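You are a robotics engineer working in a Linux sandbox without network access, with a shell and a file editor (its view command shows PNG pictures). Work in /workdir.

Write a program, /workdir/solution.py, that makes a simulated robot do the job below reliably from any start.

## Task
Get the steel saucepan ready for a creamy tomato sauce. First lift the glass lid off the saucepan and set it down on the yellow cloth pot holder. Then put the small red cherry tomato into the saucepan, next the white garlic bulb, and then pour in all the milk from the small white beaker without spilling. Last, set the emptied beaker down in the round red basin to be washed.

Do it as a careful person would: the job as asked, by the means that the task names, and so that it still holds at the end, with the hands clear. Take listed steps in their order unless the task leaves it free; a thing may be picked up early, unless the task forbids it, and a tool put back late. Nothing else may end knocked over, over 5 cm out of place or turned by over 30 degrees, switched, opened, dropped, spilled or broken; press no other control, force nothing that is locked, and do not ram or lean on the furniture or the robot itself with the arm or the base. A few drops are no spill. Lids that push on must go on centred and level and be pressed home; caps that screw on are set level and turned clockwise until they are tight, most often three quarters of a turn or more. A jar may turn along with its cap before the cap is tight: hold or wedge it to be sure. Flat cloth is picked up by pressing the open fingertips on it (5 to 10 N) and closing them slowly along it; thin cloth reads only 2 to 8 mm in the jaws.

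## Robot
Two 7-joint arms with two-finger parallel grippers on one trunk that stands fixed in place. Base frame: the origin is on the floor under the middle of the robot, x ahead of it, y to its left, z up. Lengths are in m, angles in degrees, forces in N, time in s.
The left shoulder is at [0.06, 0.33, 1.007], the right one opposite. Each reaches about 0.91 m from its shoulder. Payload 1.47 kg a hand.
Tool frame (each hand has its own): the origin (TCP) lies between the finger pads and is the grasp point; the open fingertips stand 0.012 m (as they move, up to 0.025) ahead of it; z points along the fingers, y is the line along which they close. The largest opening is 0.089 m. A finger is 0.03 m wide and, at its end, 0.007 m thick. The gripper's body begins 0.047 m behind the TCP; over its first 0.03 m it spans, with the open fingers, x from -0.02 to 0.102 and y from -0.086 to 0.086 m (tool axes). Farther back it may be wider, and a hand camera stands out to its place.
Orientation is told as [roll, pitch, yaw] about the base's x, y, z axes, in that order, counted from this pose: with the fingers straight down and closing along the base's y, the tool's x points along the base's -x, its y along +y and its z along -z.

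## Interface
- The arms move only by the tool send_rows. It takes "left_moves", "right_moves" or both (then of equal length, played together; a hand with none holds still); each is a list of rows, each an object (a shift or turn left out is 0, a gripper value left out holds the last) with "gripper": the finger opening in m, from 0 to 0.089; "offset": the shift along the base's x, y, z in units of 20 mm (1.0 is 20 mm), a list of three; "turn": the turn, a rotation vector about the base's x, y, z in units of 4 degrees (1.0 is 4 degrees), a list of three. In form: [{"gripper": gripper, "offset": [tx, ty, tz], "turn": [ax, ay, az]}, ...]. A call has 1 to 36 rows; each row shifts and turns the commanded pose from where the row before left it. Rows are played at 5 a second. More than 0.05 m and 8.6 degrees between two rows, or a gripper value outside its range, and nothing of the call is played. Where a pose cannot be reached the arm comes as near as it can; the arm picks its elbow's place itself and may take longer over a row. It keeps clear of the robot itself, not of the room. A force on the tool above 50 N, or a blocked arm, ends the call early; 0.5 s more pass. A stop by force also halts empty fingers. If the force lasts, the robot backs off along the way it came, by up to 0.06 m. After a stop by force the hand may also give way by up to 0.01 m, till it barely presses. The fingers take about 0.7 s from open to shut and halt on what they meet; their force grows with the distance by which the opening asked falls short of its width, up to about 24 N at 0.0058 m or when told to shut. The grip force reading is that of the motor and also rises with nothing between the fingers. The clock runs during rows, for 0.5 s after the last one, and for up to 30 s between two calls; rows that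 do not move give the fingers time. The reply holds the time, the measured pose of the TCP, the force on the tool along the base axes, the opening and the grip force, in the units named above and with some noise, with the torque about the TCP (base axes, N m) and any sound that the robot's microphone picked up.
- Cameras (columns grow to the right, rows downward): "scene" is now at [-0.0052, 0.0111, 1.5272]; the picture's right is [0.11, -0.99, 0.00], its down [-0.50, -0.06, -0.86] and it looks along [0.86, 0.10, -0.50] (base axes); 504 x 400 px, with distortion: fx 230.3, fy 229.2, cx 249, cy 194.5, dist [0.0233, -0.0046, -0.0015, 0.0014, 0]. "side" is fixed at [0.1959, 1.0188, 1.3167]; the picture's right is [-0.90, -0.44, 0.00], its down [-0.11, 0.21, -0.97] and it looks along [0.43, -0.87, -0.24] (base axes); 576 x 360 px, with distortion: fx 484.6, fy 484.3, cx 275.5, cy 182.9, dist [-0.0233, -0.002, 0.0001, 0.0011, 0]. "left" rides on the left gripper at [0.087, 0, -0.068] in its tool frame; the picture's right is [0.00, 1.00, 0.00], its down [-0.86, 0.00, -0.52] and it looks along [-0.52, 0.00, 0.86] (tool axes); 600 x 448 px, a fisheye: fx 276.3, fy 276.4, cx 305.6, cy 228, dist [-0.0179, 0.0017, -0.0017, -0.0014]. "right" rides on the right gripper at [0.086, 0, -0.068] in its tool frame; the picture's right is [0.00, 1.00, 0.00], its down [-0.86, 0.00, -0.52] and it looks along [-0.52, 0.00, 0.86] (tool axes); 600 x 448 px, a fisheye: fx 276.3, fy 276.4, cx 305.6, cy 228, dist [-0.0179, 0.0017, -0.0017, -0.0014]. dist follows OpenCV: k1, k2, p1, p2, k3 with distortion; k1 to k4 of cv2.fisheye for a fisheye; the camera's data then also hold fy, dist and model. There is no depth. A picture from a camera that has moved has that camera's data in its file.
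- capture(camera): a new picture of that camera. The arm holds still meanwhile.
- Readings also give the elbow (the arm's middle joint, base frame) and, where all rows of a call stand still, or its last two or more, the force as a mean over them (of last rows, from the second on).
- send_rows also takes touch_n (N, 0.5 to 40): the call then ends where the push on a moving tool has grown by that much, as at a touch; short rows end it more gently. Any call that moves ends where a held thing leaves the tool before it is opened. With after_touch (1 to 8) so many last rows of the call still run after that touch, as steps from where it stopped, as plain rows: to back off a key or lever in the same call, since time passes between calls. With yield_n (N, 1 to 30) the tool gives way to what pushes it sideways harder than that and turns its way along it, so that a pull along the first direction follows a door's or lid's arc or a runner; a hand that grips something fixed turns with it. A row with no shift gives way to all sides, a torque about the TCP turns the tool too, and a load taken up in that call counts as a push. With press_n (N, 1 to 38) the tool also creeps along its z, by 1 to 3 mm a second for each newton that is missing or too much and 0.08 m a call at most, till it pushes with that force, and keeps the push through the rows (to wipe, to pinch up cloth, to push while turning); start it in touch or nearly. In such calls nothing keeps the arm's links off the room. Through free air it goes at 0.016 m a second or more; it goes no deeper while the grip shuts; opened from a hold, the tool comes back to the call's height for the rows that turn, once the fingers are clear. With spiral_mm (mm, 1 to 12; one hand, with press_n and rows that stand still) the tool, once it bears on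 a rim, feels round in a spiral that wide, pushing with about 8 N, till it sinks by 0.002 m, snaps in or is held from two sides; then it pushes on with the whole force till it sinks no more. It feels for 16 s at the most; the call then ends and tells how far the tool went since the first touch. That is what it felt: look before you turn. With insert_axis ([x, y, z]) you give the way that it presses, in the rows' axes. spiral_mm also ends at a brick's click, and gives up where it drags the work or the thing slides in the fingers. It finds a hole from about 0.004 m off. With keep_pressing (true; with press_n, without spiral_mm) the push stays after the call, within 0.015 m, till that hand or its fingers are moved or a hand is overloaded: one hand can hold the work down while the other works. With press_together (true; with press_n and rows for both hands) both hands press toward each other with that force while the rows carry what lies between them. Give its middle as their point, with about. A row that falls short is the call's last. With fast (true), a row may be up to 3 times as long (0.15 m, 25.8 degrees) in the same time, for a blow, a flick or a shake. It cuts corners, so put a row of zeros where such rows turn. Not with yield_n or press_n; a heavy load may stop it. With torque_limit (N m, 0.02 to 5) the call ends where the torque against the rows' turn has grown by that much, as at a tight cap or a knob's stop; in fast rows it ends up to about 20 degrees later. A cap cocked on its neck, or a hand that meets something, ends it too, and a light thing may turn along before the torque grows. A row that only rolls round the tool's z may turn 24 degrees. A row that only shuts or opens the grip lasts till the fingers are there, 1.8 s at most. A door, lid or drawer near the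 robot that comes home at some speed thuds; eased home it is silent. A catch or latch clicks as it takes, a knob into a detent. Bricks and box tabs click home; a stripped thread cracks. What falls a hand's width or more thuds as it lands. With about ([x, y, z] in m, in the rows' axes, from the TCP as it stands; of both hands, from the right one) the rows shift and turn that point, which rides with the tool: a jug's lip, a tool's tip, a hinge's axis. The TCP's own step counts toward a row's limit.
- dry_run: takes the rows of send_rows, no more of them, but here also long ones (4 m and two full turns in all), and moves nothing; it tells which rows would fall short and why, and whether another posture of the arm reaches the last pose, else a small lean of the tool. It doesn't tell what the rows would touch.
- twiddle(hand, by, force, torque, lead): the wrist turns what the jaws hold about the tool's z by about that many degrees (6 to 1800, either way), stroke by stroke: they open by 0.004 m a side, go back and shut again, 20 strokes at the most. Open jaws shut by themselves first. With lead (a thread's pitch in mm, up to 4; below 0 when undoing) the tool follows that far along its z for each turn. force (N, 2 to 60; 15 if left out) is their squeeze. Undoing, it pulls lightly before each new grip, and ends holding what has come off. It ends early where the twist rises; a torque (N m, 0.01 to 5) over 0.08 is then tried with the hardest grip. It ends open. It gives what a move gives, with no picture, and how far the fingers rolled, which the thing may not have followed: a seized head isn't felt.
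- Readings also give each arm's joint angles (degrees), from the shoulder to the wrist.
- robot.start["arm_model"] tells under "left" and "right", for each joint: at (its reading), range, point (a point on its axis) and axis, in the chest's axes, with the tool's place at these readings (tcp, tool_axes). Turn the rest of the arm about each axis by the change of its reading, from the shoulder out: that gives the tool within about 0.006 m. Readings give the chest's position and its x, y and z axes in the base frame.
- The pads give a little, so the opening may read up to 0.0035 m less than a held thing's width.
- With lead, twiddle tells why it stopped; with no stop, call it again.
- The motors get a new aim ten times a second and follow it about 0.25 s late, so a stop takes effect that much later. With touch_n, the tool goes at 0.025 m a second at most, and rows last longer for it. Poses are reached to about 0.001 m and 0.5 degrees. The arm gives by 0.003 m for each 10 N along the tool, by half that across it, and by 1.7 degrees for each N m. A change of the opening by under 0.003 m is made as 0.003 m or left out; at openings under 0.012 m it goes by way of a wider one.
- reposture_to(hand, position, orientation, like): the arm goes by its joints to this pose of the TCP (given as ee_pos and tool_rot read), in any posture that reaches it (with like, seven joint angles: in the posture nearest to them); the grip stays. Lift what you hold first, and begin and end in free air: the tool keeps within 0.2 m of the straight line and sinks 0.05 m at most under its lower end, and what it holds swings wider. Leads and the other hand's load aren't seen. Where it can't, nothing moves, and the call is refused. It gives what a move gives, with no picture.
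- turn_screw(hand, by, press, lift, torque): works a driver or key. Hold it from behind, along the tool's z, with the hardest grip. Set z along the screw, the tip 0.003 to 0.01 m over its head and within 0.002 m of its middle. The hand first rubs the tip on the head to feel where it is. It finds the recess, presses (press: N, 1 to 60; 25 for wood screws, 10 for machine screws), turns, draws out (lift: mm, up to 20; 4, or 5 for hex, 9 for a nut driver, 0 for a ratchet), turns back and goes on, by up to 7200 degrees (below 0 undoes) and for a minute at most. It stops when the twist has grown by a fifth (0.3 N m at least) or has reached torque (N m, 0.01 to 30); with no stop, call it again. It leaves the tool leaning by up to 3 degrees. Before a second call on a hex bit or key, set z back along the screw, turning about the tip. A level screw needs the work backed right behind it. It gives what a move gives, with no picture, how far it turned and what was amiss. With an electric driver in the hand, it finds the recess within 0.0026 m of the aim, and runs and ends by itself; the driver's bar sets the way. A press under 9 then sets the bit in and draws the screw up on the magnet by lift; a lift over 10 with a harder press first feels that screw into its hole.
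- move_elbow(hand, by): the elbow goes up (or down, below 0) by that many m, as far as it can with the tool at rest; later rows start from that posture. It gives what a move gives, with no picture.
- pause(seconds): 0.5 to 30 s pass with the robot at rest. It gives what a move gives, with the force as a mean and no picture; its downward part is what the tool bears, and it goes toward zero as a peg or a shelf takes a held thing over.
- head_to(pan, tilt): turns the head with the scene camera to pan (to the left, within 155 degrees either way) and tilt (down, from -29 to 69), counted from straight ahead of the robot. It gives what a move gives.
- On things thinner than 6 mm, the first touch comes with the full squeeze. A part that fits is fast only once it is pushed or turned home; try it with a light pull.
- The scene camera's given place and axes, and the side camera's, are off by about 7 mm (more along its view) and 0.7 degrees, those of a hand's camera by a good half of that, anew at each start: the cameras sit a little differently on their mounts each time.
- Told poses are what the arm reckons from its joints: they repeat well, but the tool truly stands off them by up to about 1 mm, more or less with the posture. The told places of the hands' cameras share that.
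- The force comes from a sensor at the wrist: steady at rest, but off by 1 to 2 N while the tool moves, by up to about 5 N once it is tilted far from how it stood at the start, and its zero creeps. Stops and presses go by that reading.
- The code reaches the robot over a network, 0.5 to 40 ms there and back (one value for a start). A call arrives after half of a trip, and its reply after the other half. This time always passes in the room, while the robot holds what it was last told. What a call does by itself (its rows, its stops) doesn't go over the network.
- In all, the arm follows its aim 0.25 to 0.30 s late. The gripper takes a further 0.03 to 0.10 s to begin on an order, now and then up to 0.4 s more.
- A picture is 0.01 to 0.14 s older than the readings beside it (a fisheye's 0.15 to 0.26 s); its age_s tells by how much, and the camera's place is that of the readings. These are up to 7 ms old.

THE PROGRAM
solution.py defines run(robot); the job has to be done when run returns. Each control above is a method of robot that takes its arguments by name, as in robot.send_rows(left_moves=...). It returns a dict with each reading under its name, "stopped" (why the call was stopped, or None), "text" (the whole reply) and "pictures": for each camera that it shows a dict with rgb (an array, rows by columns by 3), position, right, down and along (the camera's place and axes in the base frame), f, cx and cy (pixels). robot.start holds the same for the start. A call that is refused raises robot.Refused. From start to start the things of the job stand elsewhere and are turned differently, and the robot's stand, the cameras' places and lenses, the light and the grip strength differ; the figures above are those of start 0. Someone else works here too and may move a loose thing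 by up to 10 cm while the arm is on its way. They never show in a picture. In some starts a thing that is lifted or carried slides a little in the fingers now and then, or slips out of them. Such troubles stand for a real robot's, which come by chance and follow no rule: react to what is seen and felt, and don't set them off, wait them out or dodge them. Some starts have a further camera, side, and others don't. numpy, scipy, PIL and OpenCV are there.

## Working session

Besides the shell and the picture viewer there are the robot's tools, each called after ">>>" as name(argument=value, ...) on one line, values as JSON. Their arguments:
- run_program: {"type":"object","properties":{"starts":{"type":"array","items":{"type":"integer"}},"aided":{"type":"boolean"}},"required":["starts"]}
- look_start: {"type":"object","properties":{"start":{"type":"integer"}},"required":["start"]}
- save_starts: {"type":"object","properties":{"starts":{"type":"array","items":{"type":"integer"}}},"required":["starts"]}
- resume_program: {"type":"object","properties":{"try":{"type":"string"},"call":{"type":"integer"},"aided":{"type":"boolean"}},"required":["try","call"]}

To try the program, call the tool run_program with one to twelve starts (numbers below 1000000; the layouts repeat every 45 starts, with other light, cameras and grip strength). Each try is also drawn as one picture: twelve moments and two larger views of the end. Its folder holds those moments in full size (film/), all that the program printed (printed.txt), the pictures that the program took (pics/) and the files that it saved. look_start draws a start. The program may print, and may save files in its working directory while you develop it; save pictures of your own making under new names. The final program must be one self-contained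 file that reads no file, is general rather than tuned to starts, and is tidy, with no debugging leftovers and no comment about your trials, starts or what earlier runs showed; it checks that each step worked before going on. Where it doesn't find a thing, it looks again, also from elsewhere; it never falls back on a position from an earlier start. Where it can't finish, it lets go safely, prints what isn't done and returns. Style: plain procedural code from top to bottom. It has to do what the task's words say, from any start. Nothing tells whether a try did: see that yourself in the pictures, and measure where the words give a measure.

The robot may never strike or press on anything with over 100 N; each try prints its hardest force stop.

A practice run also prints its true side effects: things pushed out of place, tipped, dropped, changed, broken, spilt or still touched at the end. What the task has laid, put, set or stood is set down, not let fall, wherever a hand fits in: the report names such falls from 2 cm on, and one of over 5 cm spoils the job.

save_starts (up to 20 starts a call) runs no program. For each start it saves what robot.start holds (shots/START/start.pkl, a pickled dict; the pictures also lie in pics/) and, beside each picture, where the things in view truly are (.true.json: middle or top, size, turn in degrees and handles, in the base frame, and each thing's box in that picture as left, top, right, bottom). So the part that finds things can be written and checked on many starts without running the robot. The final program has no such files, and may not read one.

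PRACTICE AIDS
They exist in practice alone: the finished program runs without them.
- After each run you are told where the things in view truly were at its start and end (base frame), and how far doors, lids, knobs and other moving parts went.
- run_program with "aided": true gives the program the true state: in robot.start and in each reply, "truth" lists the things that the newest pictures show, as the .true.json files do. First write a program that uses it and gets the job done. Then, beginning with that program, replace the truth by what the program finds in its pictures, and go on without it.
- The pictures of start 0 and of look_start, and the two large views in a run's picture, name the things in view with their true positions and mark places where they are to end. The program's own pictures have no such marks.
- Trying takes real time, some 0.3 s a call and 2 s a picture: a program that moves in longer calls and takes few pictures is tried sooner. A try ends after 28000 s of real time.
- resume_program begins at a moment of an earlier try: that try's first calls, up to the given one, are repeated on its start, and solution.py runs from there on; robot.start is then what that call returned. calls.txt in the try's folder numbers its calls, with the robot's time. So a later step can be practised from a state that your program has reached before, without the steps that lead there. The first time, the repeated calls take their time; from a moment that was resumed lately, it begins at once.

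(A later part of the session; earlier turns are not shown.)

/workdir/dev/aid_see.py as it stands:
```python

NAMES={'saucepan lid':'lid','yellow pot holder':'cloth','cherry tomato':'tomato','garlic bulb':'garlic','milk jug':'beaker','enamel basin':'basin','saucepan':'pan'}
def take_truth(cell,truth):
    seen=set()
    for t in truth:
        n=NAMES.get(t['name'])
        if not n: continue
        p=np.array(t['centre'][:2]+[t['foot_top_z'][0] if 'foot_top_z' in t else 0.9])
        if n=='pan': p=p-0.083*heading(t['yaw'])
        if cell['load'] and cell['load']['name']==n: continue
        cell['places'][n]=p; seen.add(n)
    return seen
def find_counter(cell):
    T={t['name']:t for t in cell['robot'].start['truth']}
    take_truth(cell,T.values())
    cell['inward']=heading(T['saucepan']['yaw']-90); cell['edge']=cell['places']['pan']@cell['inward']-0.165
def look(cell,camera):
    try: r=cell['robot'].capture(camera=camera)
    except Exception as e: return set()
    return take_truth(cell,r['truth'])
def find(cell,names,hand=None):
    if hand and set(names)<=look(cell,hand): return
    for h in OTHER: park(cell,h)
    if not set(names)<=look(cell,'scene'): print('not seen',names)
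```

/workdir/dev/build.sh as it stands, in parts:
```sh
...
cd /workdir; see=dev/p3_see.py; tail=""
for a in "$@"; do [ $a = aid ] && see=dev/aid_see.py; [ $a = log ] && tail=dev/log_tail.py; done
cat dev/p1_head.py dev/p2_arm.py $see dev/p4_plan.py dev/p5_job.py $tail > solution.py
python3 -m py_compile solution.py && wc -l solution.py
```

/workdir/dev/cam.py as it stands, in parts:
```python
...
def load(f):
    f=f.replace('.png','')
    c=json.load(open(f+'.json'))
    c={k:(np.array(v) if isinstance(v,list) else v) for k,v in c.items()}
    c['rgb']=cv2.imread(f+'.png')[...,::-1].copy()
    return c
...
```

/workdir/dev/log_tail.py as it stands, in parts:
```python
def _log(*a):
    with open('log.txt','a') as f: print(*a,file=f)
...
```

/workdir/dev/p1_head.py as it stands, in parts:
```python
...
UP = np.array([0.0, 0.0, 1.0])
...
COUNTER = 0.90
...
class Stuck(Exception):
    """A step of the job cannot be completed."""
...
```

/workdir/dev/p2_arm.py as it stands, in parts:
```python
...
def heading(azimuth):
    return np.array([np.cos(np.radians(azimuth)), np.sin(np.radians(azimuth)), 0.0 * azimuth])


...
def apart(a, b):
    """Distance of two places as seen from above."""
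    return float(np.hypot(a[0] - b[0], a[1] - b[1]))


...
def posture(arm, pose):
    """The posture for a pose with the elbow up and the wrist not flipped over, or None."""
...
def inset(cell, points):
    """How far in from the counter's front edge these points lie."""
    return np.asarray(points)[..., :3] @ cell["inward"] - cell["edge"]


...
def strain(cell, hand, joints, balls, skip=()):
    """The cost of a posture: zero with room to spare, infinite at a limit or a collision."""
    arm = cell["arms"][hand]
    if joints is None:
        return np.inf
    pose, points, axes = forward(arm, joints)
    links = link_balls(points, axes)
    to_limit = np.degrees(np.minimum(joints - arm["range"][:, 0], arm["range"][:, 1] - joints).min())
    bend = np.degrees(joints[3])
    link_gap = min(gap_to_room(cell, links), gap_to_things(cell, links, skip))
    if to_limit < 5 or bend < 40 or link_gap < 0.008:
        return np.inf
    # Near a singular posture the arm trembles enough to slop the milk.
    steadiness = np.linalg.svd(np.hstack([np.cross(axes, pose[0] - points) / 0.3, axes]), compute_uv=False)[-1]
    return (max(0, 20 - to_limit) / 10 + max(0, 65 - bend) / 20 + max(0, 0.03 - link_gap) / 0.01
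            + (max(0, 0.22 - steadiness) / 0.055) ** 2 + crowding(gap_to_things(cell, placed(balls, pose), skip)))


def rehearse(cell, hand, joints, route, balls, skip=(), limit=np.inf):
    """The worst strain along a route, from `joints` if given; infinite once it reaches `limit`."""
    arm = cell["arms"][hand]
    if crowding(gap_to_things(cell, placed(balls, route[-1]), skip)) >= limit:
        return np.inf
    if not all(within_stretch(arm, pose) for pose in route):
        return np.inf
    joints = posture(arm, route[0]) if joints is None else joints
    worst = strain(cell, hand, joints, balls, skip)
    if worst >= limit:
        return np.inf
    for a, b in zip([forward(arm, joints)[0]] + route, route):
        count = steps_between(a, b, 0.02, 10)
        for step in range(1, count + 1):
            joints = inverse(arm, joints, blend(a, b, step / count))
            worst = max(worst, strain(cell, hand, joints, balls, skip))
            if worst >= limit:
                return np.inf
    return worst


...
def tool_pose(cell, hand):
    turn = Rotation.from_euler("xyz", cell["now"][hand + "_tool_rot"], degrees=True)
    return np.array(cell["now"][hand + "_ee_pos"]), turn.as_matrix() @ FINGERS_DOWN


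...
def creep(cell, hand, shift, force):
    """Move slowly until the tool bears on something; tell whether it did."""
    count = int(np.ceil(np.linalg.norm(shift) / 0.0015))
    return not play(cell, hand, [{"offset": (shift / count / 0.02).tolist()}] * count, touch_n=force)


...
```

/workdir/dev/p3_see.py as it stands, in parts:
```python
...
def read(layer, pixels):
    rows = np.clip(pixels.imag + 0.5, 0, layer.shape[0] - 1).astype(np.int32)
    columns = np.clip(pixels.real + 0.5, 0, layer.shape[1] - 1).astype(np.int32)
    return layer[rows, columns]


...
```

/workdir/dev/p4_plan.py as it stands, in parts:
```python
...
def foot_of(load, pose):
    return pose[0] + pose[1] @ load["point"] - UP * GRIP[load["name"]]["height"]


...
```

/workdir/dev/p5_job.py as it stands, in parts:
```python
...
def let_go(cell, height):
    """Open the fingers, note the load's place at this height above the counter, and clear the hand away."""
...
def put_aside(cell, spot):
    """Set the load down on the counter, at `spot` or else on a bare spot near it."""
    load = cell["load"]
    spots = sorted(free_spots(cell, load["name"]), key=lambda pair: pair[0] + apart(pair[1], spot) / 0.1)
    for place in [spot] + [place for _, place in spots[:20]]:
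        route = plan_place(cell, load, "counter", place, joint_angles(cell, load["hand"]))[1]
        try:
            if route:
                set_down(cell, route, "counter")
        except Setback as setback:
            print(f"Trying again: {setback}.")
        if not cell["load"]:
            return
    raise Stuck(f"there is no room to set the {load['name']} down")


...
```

View /workdir/runs/014_start74/film.png

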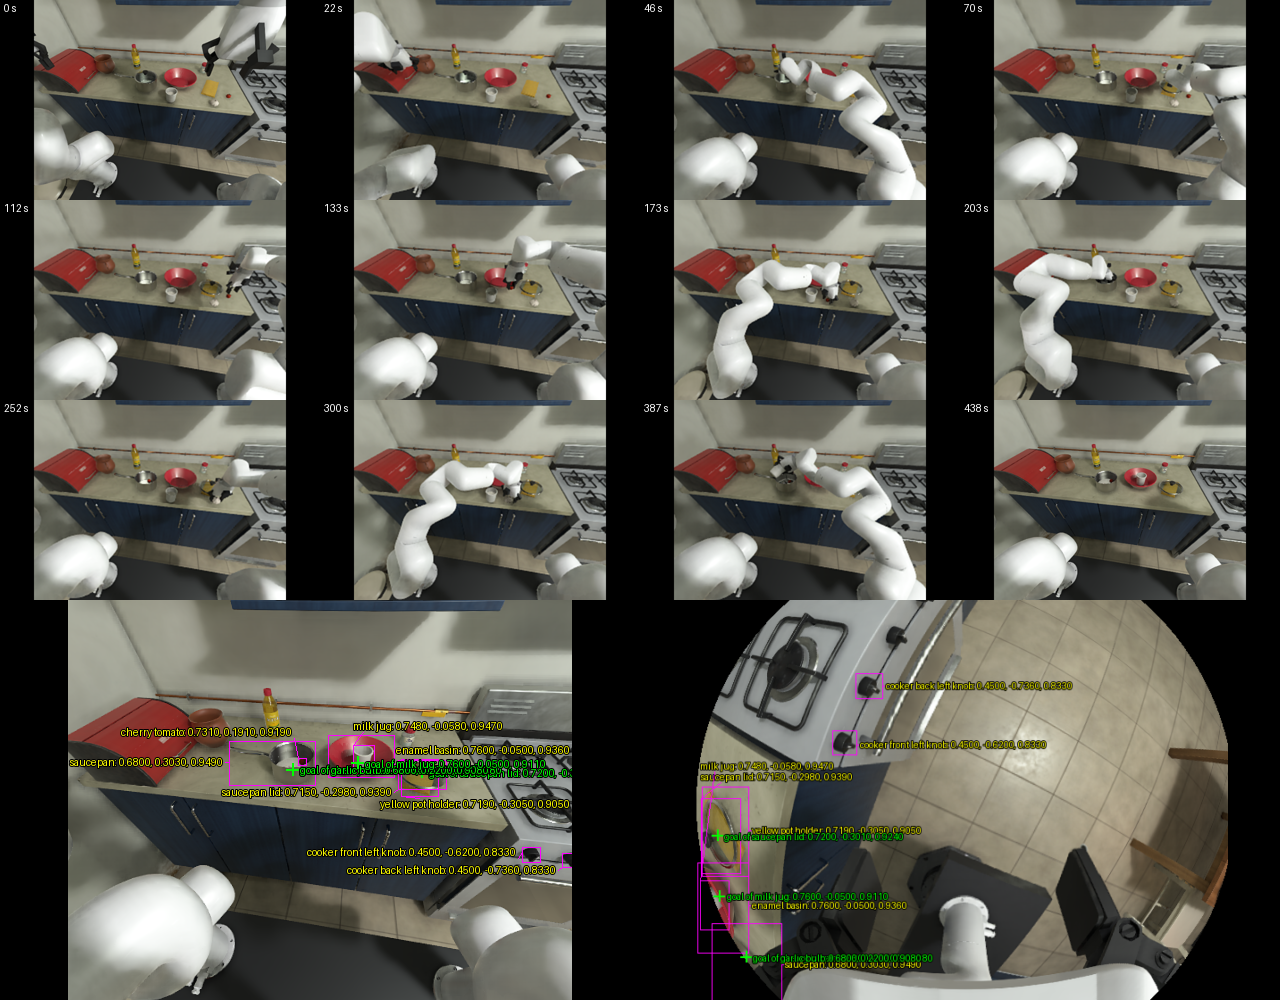

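```bash
cd /workdir && ls runs/014_start74/pics | tail -12; cat runs/014_start74/printed.txt; cat runs/014_start67/log.txt | head -48 | cut -c1-260
```

```text
178_right.json
178_right.png
180_right.json
180_right.png
189_right.json
189_right.png
191_right.json
191_right.png
204_right.json
204_right.png
212_right.json
212_right.png
1 repost l 0 {} t 2.2 [0.3822, 0.3501, 1.2254] [-7.3, 0.8, 80.5] w 0.0888 0.0 F [0.0, 0.2, 0.0] [-0.02, 0.0, 0.0] q [21, -29, -16, 101, -6, 100, -94]  
2 repost l 0 {} t 3.9 [0.3357, 0.5136, 1.203] [-9.2, 10.0, 161.4] w 0.0888 0.0 F [-0.2, 0.2, 0.3] [-0.03, -0.02, 0.0] q [-21, -34, -8, 112, -4, 88, -47]  
3 repost l 0 {} t 5.6 [0.2046, 0.6378, 1.1767] [0.2, 20.0, -115.2] w 0.0888 0.1 F [-0.6, -0.2, 0.1] [0.02, -0.09, -0.02] q [-64, -40, -1, 123, 0, 77, 0]  
4 repost r 0 {} t 7.2 [0.374, -0.3043, 1.253] [6.4, 0.0, -81.7] w 0.0888 0.1 F [-0.3, -0.2, -0.2] [0.03, -0.05, 0.02] q [10, -26, -4, 94, -1, 105, -92]  
5 repost r 0 {} t 8.9 [0.3449, -0.4958, 1.2169] [9.4, 9.5, -162.5] w 0.0888 0.0 F [-0.2, -0.6, 0.0] [0.09, -0.01, 0.04] q [-26, -33, -3, 109, -2, 91, -45]  
6 repost r 0 {} t 10.7 [0.2018, -0.6386, 1.1764] [-0.3, 20.1, 114.6] w 0.0888 0.0 F [-0.2, -0.5, 0.8] [0.12, -0.01, 0.04] q [-66, -40, 0, 123, 1, 76, 0]  
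7 repost l 0 {} t 12.3 [0.4383, 0.4716, 1.182] [-2.2, 29.5, -153.7] w 0.0888 0.0 F [-0.3, 0.2, 0.3] [-0.05, -0.01, -0.03] q [-18, -35, 0, 124, -7, 62, 11]  
8 repost l 0 {} t 14.8 [0.4755, 0.1286, 1.1895] [-0.2, 39.9, 166.9] w 0.0888 0.0 F [-0.3, 0.4, 0.6] [-0.03, 0.03, -0.03] q [27, -30, 2, 125, -13, 47, 22]  
9 send_r l 3 {} t 16.7 [0.4756, 0.1286, 1.1896] [-0.2, 39.9, 166.9] w 0.0888 0.0 F [-0.3, 0.4, 0.6] [-0.03, 0.03, -0.03] q [27, -30, 2, 125, -13, 47, 22]  
10 capture left
   look left ['basin', 'beaker', 'cloth', 'garlic', 'lid', 'pan', 'tomato'] cam 0.89 pan 0.81[0.685, 0.219, 0.9] | lid 0.87[0.679, 0.22, 0.986] | beaker 0.80[0.571, 0.06, 0.9] | tomato 0.88[0.614, -0.128, 0.9] | garlic 1.03[0.681, -0.155, 0.9]
11 repost l 0 {} t 23.1 [0.4387, 0.4722, 1.1824] [-2.0, 29.6, -153.4] w 0.0888 0.0 F [-0.4, 0.2, 0.3] [-0.03, -0.04, -0.03] q [-19, -35, 1, 124, -6, 62, 11]  
12 repost l 0 {} t 24.8 [0.2037, 0.6379, 1.1765] [0.3, 19.9, -115.0] w 0.0888 0.1 F [0.0, 0.1, 0.2] [-0.02, 0.01, 0.0] q [-66, -40, 0, 123, 1, 77, -1]  
13 repost r 0 {} t 27.2 [0.4142, -0.4937, 1.1806] [1.2, 30.2, 150.9] w 0.0888 0.2 F [-0.1, -0.7, 0.5] [0.12, 0.03, 0.07] q [-23, -38, 0, 127, -5, 62, 8]  
14 repost r 0 {} t 28.7 [0.4734, -0.2018, 1.1899] [0.4, 39.9, -171.4] w 0.0888 0.1 F [-0.9, -0.7, -1.1] [0.11, -0.19, 0.08] q [18, -36, 2, 129, -8, 48, 15]  
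15 send_r r 3 {} t 29.9 [0.4737, -0.2023, 1.1895] [0.1, 39.8, -171.3] w 0.0888 0.0 F [-0.6, -1.1, -1.1] [0.15, -0.17, 0.1] q [18, -36, 2, 129, -8, 48, 14]  
16 capture right
   look right ['basin', 'cloth'] cam 0.81 cloth 2.78[0.723, -0.3, 0.9] | beaker 0.98[0.571, 0.06, 0.9] | tomato 1.13[0.616, -0.129, 0.9] | garlic 1.41[0.684, -0.158, 0.9]
17 repost r 0 {} t 33.0 [0.4739, -0.0012, 1.1899] [0.4, 39.9, -160.6] w 0.0888 0.0 F [-0.6, -0.9, -1.5] [0.18, -0.2, 0.08] q [40, -16, 3, 113, -20, 48, 33]  
18 send_r r 3 {} t 35.0 [0.4749, -0.0014, 1.1902] [0.2, 40.0, -160.8] w 0.0888 0.1 F [-1.1, -1.1, -1.6] [0.18, -0.27, 0.06] q [40, -16, 3, 113, -20, 47, 33]  
19 capture right
   look right ['basin'] cam 0.81 pan 1.01[0.685, 0.219, 0.9] | lid 1.11[0.679, 0.22, 0.986] | cloth 3.08[0.723, -0.3, 0.9] | beaker 1.07[0.572, 0.06, 0.9] | tomato 1.14[0.616, -0.129, 0.9] | garlic 1.29[0.684, -0.158, 0.9]
20 repost r 0 {} t 38.3 [0.5036, -0.4021, 1.1904] [0.1, 40.0, 175.3] w 0.0888 0.0 F [-0.7, -1.2, -0.6] [0.15, -0.13, 0.13] q [-10, -33, -1, 127, 4, 46, -8]  
21 send_r r 3 {} t 39.5 [0.5037, -0.4021, 1.1901] [0.1, 39.9, 175.3] w 0.0888 0.0 F [-0.5, -1.1, -0.5] [0.13, -0.1, 0.12] q [-10, -33, -1, 128, 4, 46, -8]  
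22 capture right
   look right ['basin'] cam 0.81 cloth 2.89[0.724, -0.302, 0.9] | tomato 1.09[0.616, -0.129, 0.9] | garlic 1.31[0.684, -0.158, 0.9]
23 repost r 0 {} t 41.6 [0.3791, -0.5689, 1.1817] [-0.9, 30.3, 145.4] w 0.0888 0.0 F [-0.6, -0.7, 0.2] [0.1, -0.06, 0.08] q [-36, -37, -1, 126, 2, 61, -4]  
24 repost r 0 {} t 42.9 [0.2026, -0.6382, 1.1763] [-0.5, 20.1, 114.8] w 0.0888 0.0 F [-0.1, -0.6, 0.9] [0.12, 0.01, 0.02] q [-66, -40, 0, 123, 1, 77, 0]  
25 repost l 0 {} t 45.2 [0.4192, 0.5511, 1.1911] [-2.4, 26.0, -142.3] w 0.0888 0.1 F [-0.3, 0.1, 0.5] [-0.04, -0.01, -0.02] q [-28, -28, 0, 116, -7, 67, 11]  
26 repost l 0 {} t 46.8 [0.563, 0.2952, 1.1958] [-2.5, 32.9, -170.8] w 0.0888 0.0 F [-0.1, 0.2, 0.6] [-0.04, 0.04, -0.02] q [7, -16, 1, 109, -14, 57, 23]  
27 repost l 0 {} t 49.0 [0.5048, -0.051, 1.1914] [0.3, 39.9, 159.7] w 0.0888 0.0 F [-0.1, 0.1, 0.9] [0.01, 0.07, -0.01] q [43, -5, 2, 101, -21, 48, 34]  
28 send_r l 3 {} t 51.0 [0.5047, -0.0523, 1.1899] [0.3, 39.8, 159.7] w 0.0888 0.0 F [-0.2, 0.2, 0.5] [-0.01, 0.03, -0.02] q [43, -4, 2, 101, -21, 48, 34]  
29 capture left
   look left ['basin'] cam 0.89 basin 0.93[0.877, -0.04, 0.9] | pan 0.97[0.685, 0.219, 0.9] | lid 1.06[0.679, 0.22, 0.986] | cloth 2.99[0.724, -0.302, 0.9] | beaker 1.01[0.57, 0.06, 0.9] | tomato 1.14[0.614, -0.128, 0.9] | garlic 1.26[0.681, -0.156, 0.9]
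   plan ('lid', 'cloth', []) (('right', 38, -1), None) edge 0.508 az -0.1
30 repost l 0 {} t 55.2 [0.564, 0.2934, 1.1963] [-2.7, 32.7, -171.0] w 0.0888 0.1 F [-0.2, 0.1, 0.5] [-0.03, 0.02, -0.02] q [6, -16, 2, 108, -13, 58, 22]  
31 repost l 0 {} t 57.4 [0.4213, 0.5494, 1.1914] [-2.9, 26.1, -142.7] w 0.0888 0.0 F [-0.5, 0.3, 0.5] [-0.05, -0.03, -0.04] q [-28, -28, 1, 116, -7, 67, 11]  
32 repost l 0 {} t 59.7 [0.2048, 0.6382, 1.1765] [0.0, 19.9, -115.2] w 0.0888 0.1 F [-0.1, 0.0, 0.2] [-0.02, -0.02, -0.01] q [-66, -40, 0, 123, 0, 77, 0]  
33 repost r 0 {} t 62.0 [0.4657, -0.5972, 1.1936] [2.3, 29.6, 139.1] w 0.0888 0.0 F [-0.3, -0.6, 0.5] [0.12, -0.01, 0.06] q [-26, -19, -3, 110, -10, 61, 15]  
34 repost r 0 {} t 63.5 [0.6879, -0.2929, 1.1761] [2.8, 41.0, 167.8] w 0.0888 0.1 F [-0.9, -1.2, 0.0] [0.15, -0.09, 0.16] q [10, 3, -3, 96, -22, 45, 31]  
35 repost r 0 {} t 65.0 [0.6088, 0.1801, 1.12] [0.1, 51.8, -158.8] w 0.0888 0.0 F [-1.1, -0.9, -1.5] [0.16, -0.27, 0.05] q [53, 25, -9, 81, -33, 30, 47]  
36 send_r r 4 {} t 67.6 [0.61, 0.1797, 1.1189] [0.2, 52.0, -158.1] w 0.0749 0.0 F [-0.9, -1.0, -1.8] [0.18, -0.26, 0.07] q [53, 25, -9, 82, -33, 29, 47]  
37 capture right
   look right [] cam 0.81 pan 1.00[0.682, 0.218, 0.9] | lid 1.18[0.681, 0.22, 0.986] | beaker 0.48 | garlic 1.14[0.681, -0.156, 0.9]
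38 send_r r 6 {'touch_n': 8} t 71.1 [0.6389, 0.204, 1.0806] [0.2, 52.0, -158.1] w 0.0749 0.1 F [-1.3, -1.2, -1.9] [0.2, -0.32, 0.08] q [52, 34, -9, 74, -32, 28, 47]  
39 capture right
   look right [] cam 0.81 pan 0.97[0.678, 0.22, 0.9] | lid 1.16[0.681, 0.22, 0.986]
40 send_r r 5 {'touch_n': 5} t 74.2 [0.6745, 0.2179, 1.0493] [-0.5, 52.0, -159.1] w 0.0749 0.2 F [-1.3, -1.1, -2.0] [0.2, -0.32, 0.07] q [49, 44, -8, 62, -29, 28, 45]  
```

```bash
cd /workdir && python3 - <<'E'
import re
p='dev/p2_arm.py'; s=open(p).read()
s=s.replace("if to_limit < 5 or bend < 40 or link_gap < 0.008:","if to_limit < 5 or bend < 28 or link_gap < 0.008:")
s=s.replace("""    return (max(0, 20 - to_limit) / 10 + max(0, 65 - bend) / 20 + max(0, 0.03 - link_gap) / 0.01
""","""    return (max(0, 20 - to_limit) / 10 + (max(0, 62 - bend) / 6) ** 2 + max(0, 0.03 - link_gap) / 0.01
""")
s=s.replace("""    joints = posture(arm, route[0]) if joints is None else joints
    worst = strain(cell, hand, joints, balls, skip)
    if worst >= limit:
        return np.inf
    for a, b""","""    joints, worst = posture(arm, route[0]) if joints is None else joints, 0.0
    if joints is None:
        return np.inf
    for a, b""")
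open(p,'w').write(s)
p='dev/p5_job.py'; s=open(p).read()
s=s.replace('''    """Set the load down on the counter, at `spot` or else on a bare spot near it."""''','''    """Set the load down on the counter: at `spot`, else on a bare spot near it, else right where it is."""''')
s=s.replace('''    raise Stuck(f"there is no room to set the {load['name']} down")
''','''    creep(cell, load["hand"], UP * (COUNTER - 0.02 - foot_of(load, tool_pose(cell, load["hand"]))[2]), 3)
    let_go(cell, 0.0)
''')
open(p,'w').write(s)
E
cat > dev/fake_tail.py <<'E'

# ---- fake disturbances: stale beliefs and drops
_rng=None; _done=set()
_pt2=plan_transfer
def _shift(c,n):
    P=c['places']; R={'lid':.09,'pan':.09,'basin':.13,'cloth':.1,'beaker':.04,'garlic':.03,'tomato':.015}
    for _ in range(200):
        d=heading(_rng.uniform(0,360))*_rng.uniform(.04,.1); q=P[n]+d
        if inset(c,q)>min(R[n],.08)+.005 and all(apart(q,P[o])>R[n]+R[o]+.005 for o in P if o!=n and apart(P[o],P[n])>.075):
            for o in [o for o in P if apart(P[o],P[n])<.075 and (o==n or n in('pan','lid','cloth') and o in ('pan','lid','cloth','tomato','garlic'))]: P[o]=P[o]+d
            _log('   FAKE',n,np.round(d,3)); return
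def plan_transfer(cell,name,goal,failed=()):
    global _rng
    if _rng is None: _rng=np.random.default_rng(int(abs(sum(cell['robot'].start['pictures']['scene']['position']))*1e5)+int(cell['robot'].start['pictures']['scene']['rgb'].sum()))
    if name not in _done:
        _done.add(name)
        _shift(cell,_rng.choice({'lid':['lid','cloth'],'tomato':['tomato','tomato','pan'],'garlic':['garlic','garlic','pan'],'beaker':['beaker','pan','basin']}[name]))
    return _pt2(cell,name,goal,failed)
E
sed -i 's|\[ $a = log \] && tail=dev/log_tail.py;|[ $a = log ] \&\& tail=dev/log_tail.py; [ $a = fake ] \&\& tail="dev/log_tail.py dev/fake_tail.py"; [ $a = drop ] \&\& tail="dev/log_tail.py dev/drop_tail.py";|' dev/build.sh; cat dev/build.sh
(OMP_NUM_THREADS=1 python3 dev/planbench.py 3 25 30 32 41 17 > /tmp/q0.txt 2>&1 &) ; OMP_NUM_THREADS=1 python3 dev/planbench.py 11 38 18 22 0 2 > /tmp/q1.txt 2>&1; sleep 60; cat /tmp/q0.txt /tmp/q1.txt
```

```text
#!/bin/bash
# build.sh [aid] [log]
cd /workdir; see=dev/p3_see.py; tail=""
for a in "$@"; do [ $a = aid ] && see=dev/aid_see.py; [ $a = log ] && tail=dev/log_tail.py; [ $a = fake ] && tail="dev/log_tail.py dev/fake_tail.py"; [ $a = drop ] && tail="dev/log_tail.py dev/drop_tail.py"; done
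cat dev/p1_head.py dev/p2_arm.py $see dev/p4_plan.py dev/p5_job.py $tail > solution.py
python3 -m py_compile solution.py && wc -l solution.py
3 lid r31+ 1/0 > 1 s19 | tom r90 0/0 RELAY 0 s29 | tom l76 0/0 > 4 s24 | gar l83 1/0 > 6 s21 | bea l39- 0/0 pour 0 s23 > 1 s23 g16 54s
25 lid r38+ 1/0 > 0 s22 | tom r90 0/0 RELAY 2 s19 | tom l76 1/0 > 4 s27 | gar l76 2/1 > 7 s20 | bea r39+ 0/0 pour 1 s20 > 3 s20 g9 38s
30 lid r31+ 1/0 > 1 s19 | tom r90 0/0 RELAY 0 s28 | tom l76 0/0 > 4 s32 | gar l83 0/0 > 6 s21 | bea l39+ 0/0 pour 0 s23 > 1 s23 g18 62s
32 lid r45+ 0/0 > 0 s23 | tom r83 0/0 RELAY 1 s28 | tom l76 1/0 > 4 s33 | gar l83 0/1 > 6 s16 | bea r39- 0/0 pour 0 s25 > 1 s25 g16 48s
41 lid r25- 1/1 > 0 s17 | tom l76 8/5 > 4 s14 | gar l83 0/1 > 7 s15 | bea r39+ 0/0 pour 3 s20 > 3 s20 g9 35s
17 lid r38- 0/0 > 0 s21 | tom l83 0/1 > 4 s21 | gar r83 0/0 RELAY 0 s36 | gar l83 0/1 > 6 s19 | bea l39+ 0/0 pour 0 s24 > 2 s24 g17 23s
11 lid r38+ 0/0 > 0 s22 | tom l90 0/0 > 4 s24 | gar r83 0/0 RELAY 0 s23 | gar l83 0/0 > 6 s19 | bea r39+ 0/0 pour 1 s20 > 2 s20 g17 45s
38 lid r38+ 0/0 > 0 s22 | tom r90 0/0 RELAY 0 s26 | tom l83 0/1 > 4 s21 | gar r83 0/0 RELAY 0 s31 | gar l83 0/1 > 6 s19 | bea r39+ 0/0 pour 1 s20 > 2 s20 g17 52s
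18 lid r31+ 1/0 > 1 s19 | tom r90 0/0 RELAY 1 s22 | tom l90 0/1 > 4 s21 | gar l83 0/0 > 6 s21 | bea l35+ 0/0 pour 0 s24 > 7 s17 g1 60s
22 lid r38- 0/0 > 0 s21 | tom l76 0/1 > 4 s20 | gar r83 0/0 RELAY 0 s22 | gar l83 0/1 > 6 s19 | bea r39+ 0/0 pour 1 s20 > 8 s19 g0 29s
0 lid r31+ 1/0 > 1 s19 | tom r90 0/0 RELAY 0 s21 | tom l90 0/1 > 4 s21 | gar l76 0/1 > 6 s19 | bea l39+ 0/0 pour 0 s24 > 3 s20 g9 33s
2 lid r45+ 0/0 > 0 s22 | tom r90 0/0 RELAY 1 s24 | tom l83 2/2 > 4 s18 | gar l83 1/1 > 6 s16 | bea r39+ 0/0 pour 0 s26 > 1 s24 g18 26s
```

```bash
cd /workdir && dev/build.sh fake
```

```text
1253 solution.py
```

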